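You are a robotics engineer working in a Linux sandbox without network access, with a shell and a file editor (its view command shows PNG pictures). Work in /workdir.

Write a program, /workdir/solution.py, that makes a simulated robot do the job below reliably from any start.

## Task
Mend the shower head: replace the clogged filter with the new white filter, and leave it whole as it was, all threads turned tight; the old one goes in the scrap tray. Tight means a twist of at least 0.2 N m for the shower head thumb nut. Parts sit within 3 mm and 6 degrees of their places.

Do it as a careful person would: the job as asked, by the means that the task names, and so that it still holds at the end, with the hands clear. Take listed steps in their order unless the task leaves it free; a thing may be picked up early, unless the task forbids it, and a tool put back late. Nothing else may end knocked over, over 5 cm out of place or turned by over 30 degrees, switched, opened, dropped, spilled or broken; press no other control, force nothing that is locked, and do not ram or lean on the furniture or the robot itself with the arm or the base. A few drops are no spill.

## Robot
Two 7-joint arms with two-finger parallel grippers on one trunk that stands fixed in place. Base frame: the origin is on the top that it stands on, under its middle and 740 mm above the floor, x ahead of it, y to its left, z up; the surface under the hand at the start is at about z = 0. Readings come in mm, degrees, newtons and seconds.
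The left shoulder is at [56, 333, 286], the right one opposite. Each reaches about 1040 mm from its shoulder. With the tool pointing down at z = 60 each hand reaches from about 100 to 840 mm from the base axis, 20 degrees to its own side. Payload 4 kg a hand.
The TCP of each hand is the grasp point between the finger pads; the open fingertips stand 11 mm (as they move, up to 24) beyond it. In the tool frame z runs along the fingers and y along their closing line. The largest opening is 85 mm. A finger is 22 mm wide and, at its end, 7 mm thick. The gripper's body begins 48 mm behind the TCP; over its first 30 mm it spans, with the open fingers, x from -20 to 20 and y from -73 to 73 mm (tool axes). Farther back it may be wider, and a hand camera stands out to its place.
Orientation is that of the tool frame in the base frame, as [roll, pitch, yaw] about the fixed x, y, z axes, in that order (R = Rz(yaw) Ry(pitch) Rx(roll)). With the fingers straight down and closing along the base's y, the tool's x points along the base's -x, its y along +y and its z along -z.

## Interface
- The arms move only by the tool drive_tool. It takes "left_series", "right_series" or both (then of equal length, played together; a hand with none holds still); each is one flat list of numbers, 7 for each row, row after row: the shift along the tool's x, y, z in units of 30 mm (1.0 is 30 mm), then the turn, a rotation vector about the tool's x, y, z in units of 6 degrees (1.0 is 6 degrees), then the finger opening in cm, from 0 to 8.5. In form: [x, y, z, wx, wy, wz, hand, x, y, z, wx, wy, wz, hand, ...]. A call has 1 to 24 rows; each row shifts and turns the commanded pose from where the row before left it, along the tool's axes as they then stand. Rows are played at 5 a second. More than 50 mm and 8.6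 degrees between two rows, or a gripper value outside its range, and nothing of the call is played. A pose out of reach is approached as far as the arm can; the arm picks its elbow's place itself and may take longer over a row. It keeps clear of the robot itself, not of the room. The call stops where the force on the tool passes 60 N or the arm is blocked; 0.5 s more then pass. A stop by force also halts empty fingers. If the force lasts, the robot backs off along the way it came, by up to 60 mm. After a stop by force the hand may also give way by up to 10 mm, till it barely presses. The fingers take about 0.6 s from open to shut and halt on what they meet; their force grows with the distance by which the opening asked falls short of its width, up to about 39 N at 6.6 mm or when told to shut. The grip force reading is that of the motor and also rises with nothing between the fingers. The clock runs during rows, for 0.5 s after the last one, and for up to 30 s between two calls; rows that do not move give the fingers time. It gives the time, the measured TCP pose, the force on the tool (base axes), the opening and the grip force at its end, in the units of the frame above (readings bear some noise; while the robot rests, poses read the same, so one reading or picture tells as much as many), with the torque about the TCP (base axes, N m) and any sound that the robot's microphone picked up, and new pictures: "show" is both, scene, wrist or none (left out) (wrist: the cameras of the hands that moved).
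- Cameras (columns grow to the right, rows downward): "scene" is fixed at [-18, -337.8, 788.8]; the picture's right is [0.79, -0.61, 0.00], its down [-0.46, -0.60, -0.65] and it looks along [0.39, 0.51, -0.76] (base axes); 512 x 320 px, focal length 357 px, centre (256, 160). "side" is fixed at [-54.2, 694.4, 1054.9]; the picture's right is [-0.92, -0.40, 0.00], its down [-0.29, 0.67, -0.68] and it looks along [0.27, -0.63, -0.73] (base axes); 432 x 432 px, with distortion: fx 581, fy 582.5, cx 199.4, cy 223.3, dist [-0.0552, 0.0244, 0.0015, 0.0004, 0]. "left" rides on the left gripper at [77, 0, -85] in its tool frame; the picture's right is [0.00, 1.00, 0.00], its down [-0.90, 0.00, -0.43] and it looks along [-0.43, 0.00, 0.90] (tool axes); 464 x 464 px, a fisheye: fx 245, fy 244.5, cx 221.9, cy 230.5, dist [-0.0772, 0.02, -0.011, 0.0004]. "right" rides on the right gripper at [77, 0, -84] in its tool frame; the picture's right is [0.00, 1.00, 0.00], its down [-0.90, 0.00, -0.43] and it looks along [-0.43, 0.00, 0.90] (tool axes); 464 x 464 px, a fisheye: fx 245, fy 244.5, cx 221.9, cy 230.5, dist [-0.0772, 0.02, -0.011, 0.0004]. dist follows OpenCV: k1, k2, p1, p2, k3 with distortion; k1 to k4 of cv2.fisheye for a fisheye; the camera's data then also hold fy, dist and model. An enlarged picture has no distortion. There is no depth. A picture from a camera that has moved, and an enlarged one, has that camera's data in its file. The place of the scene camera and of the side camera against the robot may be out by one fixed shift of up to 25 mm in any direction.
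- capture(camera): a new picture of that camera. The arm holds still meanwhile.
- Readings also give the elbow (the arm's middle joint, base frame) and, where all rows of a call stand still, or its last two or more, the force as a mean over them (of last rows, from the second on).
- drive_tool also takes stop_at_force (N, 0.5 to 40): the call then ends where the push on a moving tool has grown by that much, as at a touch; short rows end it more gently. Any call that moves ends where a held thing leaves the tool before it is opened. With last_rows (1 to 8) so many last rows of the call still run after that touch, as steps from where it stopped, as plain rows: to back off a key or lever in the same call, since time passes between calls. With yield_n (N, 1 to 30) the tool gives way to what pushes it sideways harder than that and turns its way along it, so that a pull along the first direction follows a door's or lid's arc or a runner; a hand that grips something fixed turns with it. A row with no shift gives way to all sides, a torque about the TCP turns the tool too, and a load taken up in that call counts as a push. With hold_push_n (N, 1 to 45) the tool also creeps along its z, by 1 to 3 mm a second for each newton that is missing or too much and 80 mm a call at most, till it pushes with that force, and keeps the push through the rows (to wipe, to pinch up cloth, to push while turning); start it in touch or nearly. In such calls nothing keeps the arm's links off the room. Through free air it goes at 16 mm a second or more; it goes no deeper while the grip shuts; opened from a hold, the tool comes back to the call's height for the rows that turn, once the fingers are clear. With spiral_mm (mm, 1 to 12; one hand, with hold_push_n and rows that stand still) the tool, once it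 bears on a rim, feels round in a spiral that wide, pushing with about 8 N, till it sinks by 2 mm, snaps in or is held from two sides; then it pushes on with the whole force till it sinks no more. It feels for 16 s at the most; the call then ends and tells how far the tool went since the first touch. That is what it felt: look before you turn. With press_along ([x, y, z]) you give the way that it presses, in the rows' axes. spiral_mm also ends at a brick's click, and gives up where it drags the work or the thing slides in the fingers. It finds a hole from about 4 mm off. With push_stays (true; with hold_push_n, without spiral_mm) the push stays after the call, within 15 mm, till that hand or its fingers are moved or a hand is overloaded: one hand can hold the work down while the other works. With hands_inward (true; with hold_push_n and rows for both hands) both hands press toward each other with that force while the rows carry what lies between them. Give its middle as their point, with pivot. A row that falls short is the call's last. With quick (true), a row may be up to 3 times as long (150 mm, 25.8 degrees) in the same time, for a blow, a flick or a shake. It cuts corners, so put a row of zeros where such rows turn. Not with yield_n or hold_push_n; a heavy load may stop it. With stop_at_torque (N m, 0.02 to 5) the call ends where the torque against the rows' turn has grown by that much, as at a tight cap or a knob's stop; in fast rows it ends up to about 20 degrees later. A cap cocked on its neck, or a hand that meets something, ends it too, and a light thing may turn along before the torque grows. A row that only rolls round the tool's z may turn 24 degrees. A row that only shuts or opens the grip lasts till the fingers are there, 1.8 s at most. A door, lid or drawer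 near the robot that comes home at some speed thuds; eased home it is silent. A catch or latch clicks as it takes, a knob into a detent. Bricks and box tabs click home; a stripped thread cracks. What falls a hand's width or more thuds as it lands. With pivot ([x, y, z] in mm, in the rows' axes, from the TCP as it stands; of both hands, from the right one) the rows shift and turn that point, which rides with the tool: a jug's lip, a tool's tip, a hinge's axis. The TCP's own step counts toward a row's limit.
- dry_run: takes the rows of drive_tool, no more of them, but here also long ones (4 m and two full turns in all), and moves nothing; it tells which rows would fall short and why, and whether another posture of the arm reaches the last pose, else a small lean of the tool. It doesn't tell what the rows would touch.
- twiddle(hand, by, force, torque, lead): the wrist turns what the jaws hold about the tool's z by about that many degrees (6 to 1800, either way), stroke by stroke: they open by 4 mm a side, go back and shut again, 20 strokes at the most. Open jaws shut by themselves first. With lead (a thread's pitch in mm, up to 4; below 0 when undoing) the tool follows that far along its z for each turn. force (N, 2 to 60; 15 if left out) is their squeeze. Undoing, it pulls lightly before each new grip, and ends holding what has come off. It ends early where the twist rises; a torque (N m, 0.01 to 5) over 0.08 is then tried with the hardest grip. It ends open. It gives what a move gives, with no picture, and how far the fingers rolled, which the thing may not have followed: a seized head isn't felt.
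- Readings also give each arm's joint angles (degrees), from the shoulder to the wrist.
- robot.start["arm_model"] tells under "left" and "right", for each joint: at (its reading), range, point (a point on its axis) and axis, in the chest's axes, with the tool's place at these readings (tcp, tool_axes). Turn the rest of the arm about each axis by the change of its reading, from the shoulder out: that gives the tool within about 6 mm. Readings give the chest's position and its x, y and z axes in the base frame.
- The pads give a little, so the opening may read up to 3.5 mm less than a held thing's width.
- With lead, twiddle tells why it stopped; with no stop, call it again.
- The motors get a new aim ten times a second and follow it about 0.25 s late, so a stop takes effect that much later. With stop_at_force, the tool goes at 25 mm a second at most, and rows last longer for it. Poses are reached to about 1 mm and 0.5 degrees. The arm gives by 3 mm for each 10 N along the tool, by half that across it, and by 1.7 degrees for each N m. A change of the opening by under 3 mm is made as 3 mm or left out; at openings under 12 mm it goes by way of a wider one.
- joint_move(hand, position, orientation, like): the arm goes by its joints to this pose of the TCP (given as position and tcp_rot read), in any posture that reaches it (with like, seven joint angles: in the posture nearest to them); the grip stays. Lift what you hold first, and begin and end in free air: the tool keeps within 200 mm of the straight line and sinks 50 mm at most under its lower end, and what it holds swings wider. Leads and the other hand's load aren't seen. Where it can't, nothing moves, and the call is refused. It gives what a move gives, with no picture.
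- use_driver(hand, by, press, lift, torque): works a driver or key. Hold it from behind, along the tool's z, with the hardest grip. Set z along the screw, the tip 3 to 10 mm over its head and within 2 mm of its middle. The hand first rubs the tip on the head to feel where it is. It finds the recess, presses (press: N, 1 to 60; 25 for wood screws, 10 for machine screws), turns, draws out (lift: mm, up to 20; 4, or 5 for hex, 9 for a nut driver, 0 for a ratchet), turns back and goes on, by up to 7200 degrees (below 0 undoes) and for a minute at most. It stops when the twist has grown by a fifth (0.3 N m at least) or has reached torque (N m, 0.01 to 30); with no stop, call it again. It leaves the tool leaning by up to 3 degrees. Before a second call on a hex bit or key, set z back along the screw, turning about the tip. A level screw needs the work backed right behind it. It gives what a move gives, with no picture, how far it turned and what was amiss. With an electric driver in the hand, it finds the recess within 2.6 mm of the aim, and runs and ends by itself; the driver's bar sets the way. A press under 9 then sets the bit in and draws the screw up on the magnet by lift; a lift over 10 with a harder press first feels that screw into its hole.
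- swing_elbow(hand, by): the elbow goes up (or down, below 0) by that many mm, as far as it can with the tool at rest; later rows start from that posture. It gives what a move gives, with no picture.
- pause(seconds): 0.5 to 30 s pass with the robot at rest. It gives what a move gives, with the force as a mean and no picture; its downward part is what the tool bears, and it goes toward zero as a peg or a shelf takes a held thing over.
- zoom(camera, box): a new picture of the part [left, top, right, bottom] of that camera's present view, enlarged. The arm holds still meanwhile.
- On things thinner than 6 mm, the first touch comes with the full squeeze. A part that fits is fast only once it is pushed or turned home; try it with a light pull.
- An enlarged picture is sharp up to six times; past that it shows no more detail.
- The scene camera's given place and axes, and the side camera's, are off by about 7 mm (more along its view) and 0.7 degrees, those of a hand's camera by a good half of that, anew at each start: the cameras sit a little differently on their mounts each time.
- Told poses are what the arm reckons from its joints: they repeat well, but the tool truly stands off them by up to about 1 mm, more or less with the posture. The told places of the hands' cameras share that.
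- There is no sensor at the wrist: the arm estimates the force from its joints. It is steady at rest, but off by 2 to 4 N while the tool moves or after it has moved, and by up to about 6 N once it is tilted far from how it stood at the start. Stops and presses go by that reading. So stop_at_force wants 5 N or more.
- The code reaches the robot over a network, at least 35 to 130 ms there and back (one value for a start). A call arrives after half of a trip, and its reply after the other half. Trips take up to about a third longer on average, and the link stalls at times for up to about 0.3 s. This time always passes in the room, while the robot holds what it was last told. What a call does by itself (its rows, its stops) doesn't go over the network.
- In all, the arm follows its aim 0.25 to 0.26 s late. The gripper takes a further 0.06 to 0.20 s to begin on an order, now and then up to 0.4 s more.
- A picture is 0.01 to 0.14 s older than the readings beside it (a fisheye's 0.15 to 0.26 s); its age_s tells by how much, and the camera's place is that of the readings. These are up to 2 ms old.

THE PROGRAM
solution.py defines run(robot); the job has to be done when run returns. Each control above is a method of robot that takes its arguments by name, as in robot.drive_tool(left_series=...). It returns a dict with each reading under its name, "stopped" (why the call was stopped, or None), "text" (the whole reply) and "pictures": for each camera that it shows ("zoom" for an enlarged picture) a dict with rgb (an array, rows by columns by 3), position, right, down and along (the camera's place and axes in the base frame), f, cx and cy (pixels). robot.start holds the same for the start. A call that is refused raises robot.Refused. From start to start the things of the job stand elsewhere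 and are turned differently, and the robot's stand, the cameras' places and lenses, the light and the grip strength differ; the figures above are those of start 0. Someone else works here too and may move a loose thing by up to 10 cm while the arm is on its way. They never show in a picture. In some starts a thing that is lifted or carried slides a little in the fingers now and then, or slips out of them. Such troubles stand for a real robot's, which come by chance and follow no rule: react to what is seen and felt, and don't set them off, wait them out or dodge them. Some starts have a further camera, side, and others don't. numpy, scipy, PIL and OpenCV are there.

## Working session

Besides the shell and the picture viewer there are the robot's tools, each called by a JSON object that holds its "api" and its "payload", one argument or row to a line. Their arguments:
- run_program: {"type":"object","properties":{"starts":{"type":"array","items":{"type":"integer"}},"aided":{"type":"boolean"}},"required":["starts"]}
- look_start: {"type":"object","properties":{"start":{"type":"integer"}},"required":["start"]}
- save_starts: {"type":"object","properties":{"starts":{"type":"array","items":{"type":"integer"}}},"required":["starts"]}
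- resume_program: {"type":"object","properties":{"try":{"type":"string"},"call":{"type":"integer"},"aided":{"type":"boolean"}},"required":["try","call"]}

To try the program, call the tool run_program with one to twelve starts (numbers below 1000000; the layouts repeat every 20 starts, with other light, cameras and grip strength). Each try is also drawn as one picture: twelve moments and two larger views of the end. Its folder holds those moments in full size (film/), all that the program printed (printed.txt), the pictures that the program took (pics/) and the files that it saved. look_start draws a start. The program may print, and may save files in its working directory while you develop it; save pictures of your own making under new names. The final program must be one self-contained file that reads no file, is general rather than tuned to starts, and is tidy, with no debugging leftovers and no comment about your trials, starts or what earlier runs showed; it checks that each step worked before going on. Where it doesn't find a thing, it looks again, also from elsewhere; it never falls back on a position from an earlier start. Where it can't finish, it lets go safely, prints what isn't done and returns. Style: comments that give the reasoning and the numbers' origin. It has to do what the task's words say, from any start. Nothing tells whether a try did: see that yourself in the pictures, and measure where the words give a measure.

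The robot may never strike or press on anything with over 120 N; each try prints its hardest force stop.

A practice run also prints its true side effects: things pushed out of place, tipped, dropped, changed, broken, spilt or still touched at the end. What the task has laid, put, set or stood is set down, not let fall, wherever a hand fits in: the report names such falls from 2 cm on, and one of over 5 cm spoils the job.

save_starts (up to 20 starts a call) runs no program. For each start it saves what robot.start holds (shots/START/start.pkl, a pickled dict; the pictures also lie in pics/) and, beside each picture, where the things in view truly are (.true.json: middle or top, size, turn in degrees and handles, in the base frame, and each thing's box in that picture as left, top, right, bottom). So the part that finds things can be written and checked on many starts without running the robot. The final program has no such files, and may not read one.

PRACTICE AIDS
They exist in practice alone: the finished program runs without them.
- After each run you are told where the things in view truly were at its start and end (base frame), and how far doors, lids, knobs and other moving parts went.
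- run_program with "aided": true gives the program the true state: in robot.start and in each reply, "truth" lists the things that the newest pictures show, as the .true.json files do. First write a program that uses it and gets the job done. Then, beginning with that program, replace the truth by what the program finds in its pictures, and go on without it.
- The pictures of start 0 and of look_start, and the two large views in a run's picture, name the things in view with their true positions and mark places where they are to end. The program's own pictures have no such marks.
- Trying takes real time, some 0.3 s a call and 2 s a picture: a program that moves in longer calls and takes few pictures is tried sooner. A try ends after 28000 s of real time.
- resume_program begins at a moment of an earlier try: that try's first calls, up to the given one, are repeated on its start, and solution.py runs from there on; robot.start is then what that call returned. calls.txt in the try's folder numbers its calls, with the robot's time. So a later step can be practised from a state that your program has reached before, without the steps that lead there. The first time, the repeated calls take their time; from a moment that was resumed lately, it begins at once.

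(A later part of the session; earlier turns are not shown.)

```bash
cd /workdir && ls && cat lib1.py && cat t5.py
```

```text
c1.py
lib0.py
lib1.py
lm.py
mont.py
pics
runs
shots
solution.py
start0
t1.py
t2.py
t3.py
t4.py
t5.py
t6.py
t7.py
v0.py
import numpy as np, cv2, pickle
from scipy.spatial.transform import Rotation as Rot

def rotm(rpy): return Rot.from_euler('xyz', rpy, degrees=True).as_matrix()
def down(phi): return Rot.from_euler('z', phi, degrees=True).as_matrix() @ np.diag([1.,-1.,-1.])
def tip(w): return 11+np.sqrt(57.5**2-(37-(85-w)/2)**2)-44

class Arm:
    def __init__(s, robot, side):
        s.r=robot; s.side=side; s.sync(robot.start)
        s.w=min(85.,robot.start[side+'_width'])
    def sync(s, rep):
        s.last=rep
        s.p=np.array(rep[s.side+'_position'],float); s.R=rotm(rep[s.side+'_tcp_rot'])
    def rows(s, p=None, R=None, w=None, step=40., turn=8., n=None):
        R=s.R if R is None else R; w=s.w if w is None else w
        p=s.p if p is None else np.array(p,float)
        rv=Rot.from_matrix(s.R.T@R).as_rotvec(degrees=True)
        n=n or max(1,int(np.ceil(max(np.linalg.norm(p-s.p)/step,np.linalg.norm(rv)/turn))))
        out=[];dR=Rot.from_rotvec(rv/n,degrees=True).as_matrix();p0=s.p
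        for i in range(n):
            q=np.round(p0+(p-p0)*(i+1)/n,1)
            out.append(list(s.R.T@(q-s.p)/30)+list(rv/n/6)+[w/10]); s.R=s.R@dR; s.p=q
        s.w=w
        return out
    def roll(s,deg,dz=0.,per=24.):
        n=int(np.ceil(abs(deg)/per-1e-9))
        zs=np.diff(np.round(np.linspace(0,dz,n+1),1))
        s.R=s.R@Rot.from_euler('z',-deg,degrees=True).as_matrix(); s.p=s.p+[0,0,zs.sum()]
        return [[0,0,-z/30,0,0,-deg/n/6,s.w/10] for z in zs]
    def play(s, rows, **kw):
        for i in range(0,len(rows),24):
            rep=s.r.drive_tool(**{s.side+'_series':[float(x) for r in rows[i:i+24] for x in r]},**kw)
            s.last=rep
            if rep['stopped']:
                s.sync(rep);break
        return rep
    def go(s,p=None,R=None,w=None,step=40.,turn=8.,n=None,still=0,**kw):
        return s.play(s.rows(p,R,w,step,turn,n)+(s.rows(n=still) if still else []),**kw)
    def grip(s,w,**kw):
        return s.go(w=w,**kw)
    def show(s,tag=''):
        r=s.last;k=s.side
        e=Rot.from_matrix(s.R.T@rotm(r[k+'_tcp_rot'])).as_rotvec(degrees=True)
        print(tag,'t',r['clock'],'cmd',np.round(s.p,1),'err',np.round(r[k+'_position']-s.p,1),np.round(e,1),'F',r[k+'_contact_force'],'M',r[k+'_moment'],'w',r[k+'_width'],'g',r[k+'_grip_force'],'J',np.round(r[k+'_joint angles']).astype(int),r['stopped'] or '')

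def project(pic,P):
    d=np.atleast_2d(P)-pic['position']
    x,y,z=d@pic['right'],d@pic['down'],d@pic['along']
    if pic.get('model')=='fisheye':
        r=np.hypot(x,y)+1e-12;t=np.arctan2(r,z);k=pic['dist']
        td=t*(1+k[0]*t**2+k[1]*t**4+k[2]*t**6+k[3]*t**8)
        a,b=x/r*td,y/r*td
    else: a,b=x/z,y/z
    return np.stack([pic['cx']+pic['f']*a,pic['cy']+pic.get('fy',pic['f'])*b],-1)

LOG=[]
def snap(A,P,radius,tag):
    base=A.r.start['pictures'][A.side] if 'pictures' in A.r.start and A.side in A.r.start['pictures'] else FISH
    R=rotm(A.last[A.side+'_tcp_rot']);p=np.array(A.last[A.side+'_position'])
    pic=dict(base,position=p+R@[77,0,-84.5],right=R@[0,1,0],down=R@[-.902,0,-.432],along=R@[-.432,0,.902])
    u,v=project(pic,P)[0]; half=245*radius/np.linalg.norm(P-pic['position'])
    rep=A.r.zoom(camera=A.side,box=[int(u-half),int(v-half),int(u-half)+int(2*half),int(v-half)+int(2*half)])
    LOG.append(dict(tag=tag,pic=rep['pictures']['zoom'],p=p,R=R,w=A.last[A.side+'_width'],truth=rep.get('truth'),aim=np.array(P)))
    pickle.dump(LOG,open('log.pkl','wb'))
    return rep
FISH=dict(f=245.,fy=244.5,cx=221.9,cy=230.5,dist=[-0.0772,0.02,-0.011,0.0004],model='fisheye')
def truth(rep,only=None):
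    for t in rep.get('truth',[]):
        if 'centre' in t and not any(k in t['name'] for k in('leaflet','board','tray')) and (only is None or any(k in t['name'] for k in only)): print('    ',t['name'],t['centre'],t['size'],t['yaw'],t['tilt'],t['foot_top_z'])
def extra(rep):
    print('   ', [l for l in rep['text'].split('\n') if not l.startswith(('left_','right_','chest','clock'))])
def find(rep,key):
    for t in rep['truth']:
        if key in t['name'] and 'centre' in t: return t
def settle(A,p):
    A.go(p,step=25,still=1)
    e=np.array(A.last['left_position'])-p
    if np.abs(e).max()>0.5: A.go(A.p-e,still=1)
def carry(A,xy,z):
    if A.p[2]<z: A.go([A.p[0],A.p[1],z],step=25)
    A.go([xy[0],xy[1],A.p[2]],down(0),step=30)
def take(A,t,tag,lift):
    c=np.array(t['centre']);foot,top=t['foot_top_z'];d=t['size'][1]
    tz=max(foot+2,top-18)+tip(d)
    A.go([c[0],c[1],max(tz+45,150 if foot>50 else 0)],w=min(85,d+20),step=30,still=1)
    rep=snap(A,np.array([c[0],c[1],top]),d/2+20,'over '+tag)
    t=find(rep,t['name']) or t;c=np.array(t['centre'])
    settle(A,np.array([c[0],c[1],tz]));A.show('at '+tag)
    A.grip(d-8);A.show('grip')
    A.go(A.p+[0,0,lift],step=10,still=1);A.show('lift')
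    rep=snap(A,A.p-[0,0,tz-top],d/2+18,'held '+tag);truth(rep)
    return tz-foot,top-foot,d
def put(A,xy,floor,g,tag):
    A.go([xy[0],xy[1],floor+g[0]+6],step=25,still=1)
    rep=snap(A,A.p-[0,0,g[0]-g[1]],g[2]/2+18,'held2 '+tag);truth(rep,[tag])
    A.go([xy[0],xy[1],floor+g[0]-0.5],step=2,stop_at_force=6);A.show('down '+tag)
    A.grip(g[2]+14);A.show('open')
    A.go(A.p+[0,0,45],step=20,still=1)
    rep=snap(A,np.array([xy[0],xy[1],floor+g[1]]),g[2]/2+20,'put '+tag);truth(rep,[tag])
def thread(A,H,floor,g,tag,name):
    carry(A,[H[0]-10,H[1]],112+g[0]+45);A.go(n=1)
    rep=snap(A,np.array([H[0],H[1],112]),25,'stud '+tag)
    b=find(rep,'head body') ;t=find(rep,name);truth(rep)
    rep=snap(A,A.p-[0,0,g[0]-g[1]],g[2]/2+18,'held3 '+tag)
    t=find(rep,name)
    xy=np.array(A.last['left_position'][:2])+np.array(b['centre'][:2])-t['centre'][:2]
    settle(A,np.r_[xy,112+g[0]+4]);A.show('above')
    rep=snap(A,A.p-[0,0,g[0]-g[1]],g[2]/2+18,'held4 '+tag)
    A.go(np.r_[A.p[:2],max(floor-1,104)+g[0]],step=2,stop_at_force=7);A.show('enter')
    if floor<105:
        A.go(np.r_[A.p[:2],floor+g[0]-0.5],step=5,stop_at_force=7);A.show('seat')
        A.grip(g[2]+14);A.show('open')
        A.go([A.p[0],A.p[1],160],step=20,still=1)
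        rep=snap(A,np.array([H[0],H[1],floor+g[1]]),45,'seated '+tag);truth(rep)
def run(robot):
    T={t['name']:t for t in robot.start['truth']}
    B=Arm(robot,'right'); A=Arm(robot,'left')
    H=np.array(T['shower head thumb nut']['centre']); top=H+[0,0,7]
    ang=lambda p:np.degrees(np.arctan2(p[1]+330,p[0]-60))
    q=np.array([450,H[1]-500,350])
    B.go(q,Rot.from_euler('z',ang(q)-ang(B.p),degrees=True).as_matrix()@B.R);B.show('R')
    q=[H[0],H[1]-60,330]
    rep=robot.joint_move(hand='left',position=q,orientation=[180,0,0]);A.sync(rep);A.show('jm');extra(rep)
    rep=robot.capture(camera='left'); LOG.append(dict(tag='survey',pic=rep['pictures']['left'],truth=rep.get('truth')))
    A.go([H[0],H[1],160],down(0),w=40,still=1);A.show();snap(A,top,42,'cal')
    A.play(A.roll(90)+A.rows(n=1));snap(A,top,42,'cal')
    A.play(A.roll(-120)+A.rows(n=1));snap(A,top,42,'cal')
    A.play(A.roll(-120)+A.rows(n=1));snap(A,top,42,'cal')
    settle(A,np.array([H[0],H[1],127.5]));A.show('nut')
    for i in range(12):
        if i: A.play(A.rows(w=36)+A.roll(-240)+A.rows(w=20))
        else: A.grip(20)
        A.show('shut')
        rep=A.play(A.roll(240,0.8 if i<11 else 0));A.show('turn');extra(rep)
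        if i in(0,5,8,9,10,11):
            rep=snap(A,A.p-[0,0,12],32,'unscrew %d'%i);truth(rep,['nut','body','face'])
    A.go(A.p+[0,0,8],step=3,still=1);rep=snap(A,A.p-[0,0,20],40,'nut off');truth(rep)
    g=(A.p[2]-8-110,14,27);print(g)
    spots={'nut':H[:2]+[140,220],'face':H[:2]+[60,130],'a':H[:2]+[140,130],'b':H[:2]+[60,220]}
    A.go(A.p+[0,0,20]);A.play(A.roll(-90))
    carry(A,spots['nut'],160);put(A,spots['nut'],9,g,'nut')
    names=[]
    for k in ('face','a','b','old'):
        carry(A,H,170);A.go(n=1)
        rep=snap(A,np.array([H[0],H[1],95]),45,'stack');truth(rep)
        on=[t for t in rep['truth'] if 'centre' in t and np.hypot(*(np.array(t['centre'])-H)[:2])<8 and 'body' not in t['name']]
        t=max(on,key=lambda t:t['foot_top_z'][1]);names.append((t['name'],t['foot_top_z'][0]))
        g=take(A,t,t['name'],120-t['foot_top_z'][0])
        if k!='old':
            carry(A,spots[k],0);put(A,spots[k],9,g,t['name'])
        else:
            xy=T['scrap tray']['centre'][:2];carry(A,xy,0);put(A,xy,13,g,t['name'])
    A.go([H[0],H[1]-60,330],w=60,step=45);rep=robot.capture(camera='left'); LOG.append(dict(tag='survey2',pic=rep['pictures']['left'],truth=rep.get('truth')));truth(rep)
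    S=rep
    order=[('white filter',names[3][1]),names[2],names[1],names[0],('thumb nut',110)]
    for name,floor in order:
        t=find(S,name)
        carry(A,t['centre'],160)
        g=take(A,t,name,30)
        thread(A,H,floor,g,name,name)
    for i in range(12):
        if i==0:
            A.play(A.roll(90));A.show('backturn')
        else: A.play(A.rows(w=36)+A.roll(240)+A.rows(w=20))
        A.show('shut')
        rep=A.play(A.roll(-240,-0.8,per=24 if i<9 else 8),stop_at_torque=0.4 if i<9 else 0.25);A.show('turn');extra(rep)
        st=rep['stopped']
        rep=snap(A,A.p-[0,0,12],32,'screw %d'%i);truth(rep,['nut','body','face'])
        if st: break
    for i in range(4):
        rep=A.play(A.roll(-3)+A.rows(n=2));A.show('more');extra(rep)
    A.grip(40);A.go(A.p+[0,0,50],still=1);rep=snap(A,top,42,'end');truth(rep)
```

```bash
cd /workdir && cat v0.py && cat c1.py && cat t7.py && cat lm.py mont.py && ls runs runs/006_start7 | head -60
```

```text
import numpy as np, cv2, pickle
from scipy.spatial.transform import Rotation as Rot
from scipy.optimize import least_squares
class View:
    def __init__(s,pic,mount=np.zeros(6)):
        s.pic=pic; s.set(mount); s.img=pic['rgb'].astype(np.float32)
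    def set(s,mount):
        A=np.stack([s.pic['right'],s.pic['down'],s.pic['along']],1)
        s.R=A@Rot.from_rotvec(mount[3:],degrees=True).as_matrix(); s.o=s.pic['position']+A@mount[:3]
    def project(s,P):
        d=(np.asarray(P,float)-s.o)@s.R; pic=s.pic
        if pic.get('model')=='fisheye':
            r=np.hypot(d[...,0],d[...,1])+1e-9;t=np.arctan2(r,d[...,2]);k=pic['dist']
            g=t*(1+k[0]*t**2+k[1]*t**4+k[2]*t**6+k[3]*t**8)/r
        else: g=1/d[...,2]
        return np.stack([pic['cx']+pic['f']*d[...,0]*g,pic['cy']+pic.get('fy',pic['f'])*d[...,1]*g],-1)
    def sample(s,P,img=None):
        uv=s.project(P).astype(np.float32)
        return cv2.remap(s.img if img is None else img,uv[...,0],uv[...,1],cv2.INTER_LINEAR,borderMode=cv2.BORDER_REPLICATE)
    def plan(s,c,half,res):
        a=np.arange(-half,half+res/2,res); X,Y=np.meshgrid(c[0]+a,c[1]+a,indexing='ij')
        P=np.stack([X,Y,np.full_like(X,c[2])],-1)
        return s.sample(P),P
def dots(v,c):
    res=0.2
    im,P=v.plan(c,45,res); g=np.log(im.mean(2)+8)
    d=cv2.GaussianBlur(g,(0,0),3/res*0.6)-cv2.GaussianBlur(g,(0,0),0.7/res)
    mx=(d==cv2.dilate(d,np.ones((15,15))))&(d>0.06)
    pts=[]
    for i,j in zip(*np.nonzero(mx)):
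        if min(i,j)<12 or max(i,j)>len(d)-13: continue
        a=np.linspace(0,2*np.pi,12,endpoint=False)
        ring=cv2.GaussianBlur(g[i-12:i+13,j-12:j+13],(0,0),1.5)
        vals=ring[np.round(12+10*np.sin(a)).astype(int),np.round(12+10*np.cos(a)).astype(int)]-ring[12,12]
        if np.sort(vals)[1]<0.15: continue
        di=(d[i+1,j]-d[i-1,j])/2/(2*d[i,j]-d[i+1,j]-d[i-1,j]);dj=(d[i,j+1]-d[i,j-1])/2/(2*d[i,j]-d[i,j+1]-d[i,j-1])
        pts.append(P[i,j]+[di*res,dj*res,0])
    return np.array(pts),im,P
from v0 import *
data=[]
for run in ['005_start19','005_start5','005_start18','006_start19','006_start5','006_start18','006_start7']:
    L=pickle.load(open(f'runs/{run}/log.pkl','rb'))
    obs=[]
    for e in L:
        if e['tag']!='cal': continue
        v=View(e['pic']);c=e['aim']*[1,1,0]+[0,0,101]
        p,im,P=dots(v,c)
        best=None
        for dx in np.arange(-12,12,.5):
            for dy in np.arange(-12,12,.5):
                r=np.hypot(*(p[:,:2]-c[:2]-[dx,dy]).T);sc=np.exp(-((r-23)/.8)**2).sum()
                if best is None or sc>best[0]:best=(sc,c[:2]+[dx,dy])
        cc=best[1];r=np.hypot(*(p[:,:2]-cc).T);a=np.arctan2(*(p[:,:2]-cc).T[::-1])
        o=abs(r-23)<1.5;i=abs(r-17.3)<1.5
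        ph=np.angle(np.exp(24j*a[o]).sum())/24
        print(run,np.round(cc-c[:2],1),o.sum(),i.sum(),np.round(np.median(r[o]),2),np.round(np.median(r[i]),2),round(np.degrees(ph),1),np.round(np.degrees(np.angle(np.exp(12j*a[i]).sum())/12),1),round(abs(np.exp(24j*a[o]).mean()),2),round(abs(np.exp(12j*a[i]).mean()),2))
        obs.append((v,v.project(p[o]),np.round(a[o]/np.radians(15))*np.radians(15),e))
    data.append((run,c,obs))
pickle.dump(data,open('/tmp/cal.pkl','wb'))
for run,c,obs in data:
    def f(x):
        out=[]
        for v,uv,a,e in obs:
            v.set(x[:6]);P=np.stack([x[6]+x[9]*np.cos(a+x[8]),x[7]+x[9]*np.sin(a+x[8]),101+0*a],-1)
            out.append(((v.project(P)-uv)*np.linalg.norm(v.o-c)/v.pic['f']).ravel())
        return np.concatenate(out+[x[:3]/40,x[3:6]/4])
    r=least_squares(f,np.r_[np.zeros(6),c[:2],0,23])
    print(run,np.round(r.x,2),np.round(r.fun.std(),3))
    for v,uv,a,e in obs:
        def g(y):
            P=np.stack([r.x[9]*np.cos(a+y[5]),r.x[9]*np.sin(a+y[5]),0*a],-1)@Rot.from_rotvec([y[3],y[4],0],degrees=True).as_matrix().T+y[:3]
            return (v.project(P)-uv).ravel()
        v.set(r.x[:6]);q=least_squares(g,np.r_[r.x[6:8],101,0,0,0]);print('     ',np.round(q.x[:5]-np.r_[c,0,0],2),round(np.degrees(q.x[5]),2),round(q.fun.std(),2))
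def find(rep,key):
    for t in rep['truth']:
        if key in t['name'] and 'centre' in t: return t
def run(robot):
    A=Arm(robot,'left')
    H=np.array([330.,160.,0]);A.show('start');p0=A.p.copy()
    def see(tag,z=75):
        A.show(tag);rep=snap(A,np.array([330,160,z]),45,tag);truth(rep,['filter','body']);return rep
    A.grip(32)
    A.play(A.roll(-90,6,per=12));see('helix')
    A.play(A.roll(180,18,per=18));see('helix',95)
    A.grip(55,still=2);see('open mid',95)
    A.go(n=5);see('open mid later',95)
    A.grip(32,still=1);A.show('regrip')
    for i in range(4):
        A.go(A.p-[0,0,3],step=1,still=3);A.show('push');print(A.last.get('left_mean force'))
    see('pushed',85)
    A.play(A.roll(-180,20,per=18));see('helix',100)
    A.play(A.roll(180,20,per=18));see('helix',110)
    A.play(A.roll(-90,10,per=18));see('helix',120)
    A.go(A.p+[0,0,10])
    A.go([310,-120,A.p[2]],down(0),step=30);A.go([310,-120,13+25.3],step=20);A.grip(52);A.go(A.p+[0,0,50],still=1)
    rep=snap(A,np.array([310,-120,25.]),60,'tray');truth(rep)
    A.go([415,-55,90],w=58);A.go([415,-55,34],step=20,still=1);A.grip(30);A.go([415,-55,182],step=25)
    A.go([320,160,182],step=30,still=1);rep=snap(A,np.array([330,160,112.]),25,'stud')
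    rep=snap(A,A.p-[0,0,13],37,'held');truth(rep,['filter','body'])
    t=find(rep,'white');xy=np.array(A.last['left_position'][:2])+H[:2]-t['centre'][:2]
    A.go(np.r_[xy,141],step=20,still=2);see('above',125)
    for i in range(10):
        A.go(A.p-[0,0,5.5],step=2,still=3);A.show('push');print(A.last.get('left_mean force'))
        if i in (2,4,6):see('p',A.p[2]-15)
    A.grip(55,still=1);see('open')
    A.go(A.p+[0,0,70],step=20,still=1);see('up')
import sys,pickle,numpy as np
from PIL import Image,ImageDraw
def sheet(items,out,cols=6,cell=320):
    rows=(len(items)+cols-1)//cols
    im=Image.new('RGB',(cols*cell,rows*cell))
    for i,(tag,rgb) in enumerate(items):
        a=Image.fromarray(np.asarray(rgb));s=cell/max(a.size);a=a.resize((int(a.width*s),int(a.height*s)),Image.LANCZOS)
        ImageDraw.Draw(a).text((3,3),tag,fill=(255,255,0))
        im.paste(a,((i%cols)*cell,(i//cols)*cell))
    im.save(out)
if __name__=='__main__':
    L=pickle.load(open(sys.argv[1]+'/log.pkl','rb'))
    idx=eval(sys.argv[2]) if len(sys.argv)>2 else range(len(L))
    idx=[i for i in idx if i<len(L)]
    sheet([(f"{i} {L[i]['tag']}",L[i]['pic']['rgb']) for i in idx],'pics/a.png',*[int(a) for a in sys.argv[3:]])
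import sys,glob
from PIL import Image,ImageDraw
def mont(fs,out,cols=4,cell=464):
    rows=(len(fs)+cols-1)//cols
    im=Image.new('RGB',(cols*cell,rows*cell))
    for i,f in enumerate(fs):
        a=Image.open(f).convert('RGB');s=cell/max(a.size);a=a.resize((int(a.width*s),int(a.height*s)),Image.LANCZOS)
        ImageDraw.Draw(a).text((3,3),f.split('/')[-1],fill=(255,255,0))
        im.paste(a,((i%cols)*cell,(i//cols)*cell))
    im.save(out)
if __name__=='__main__':
    mont(sys.argv[4:],sys.argv[1],int(sys.argv[2]),int(sys.argv[3]))
runs:
002_start4
003_start4
004_start4
005_start18
005_start19
005_start5
006_start18
006_start19
006_start5
006_start7
007_start7
008_start7

runs/006_start7:
calls.txt
film
film.png
log.pkl
pics
printed.txt
solution.py
```

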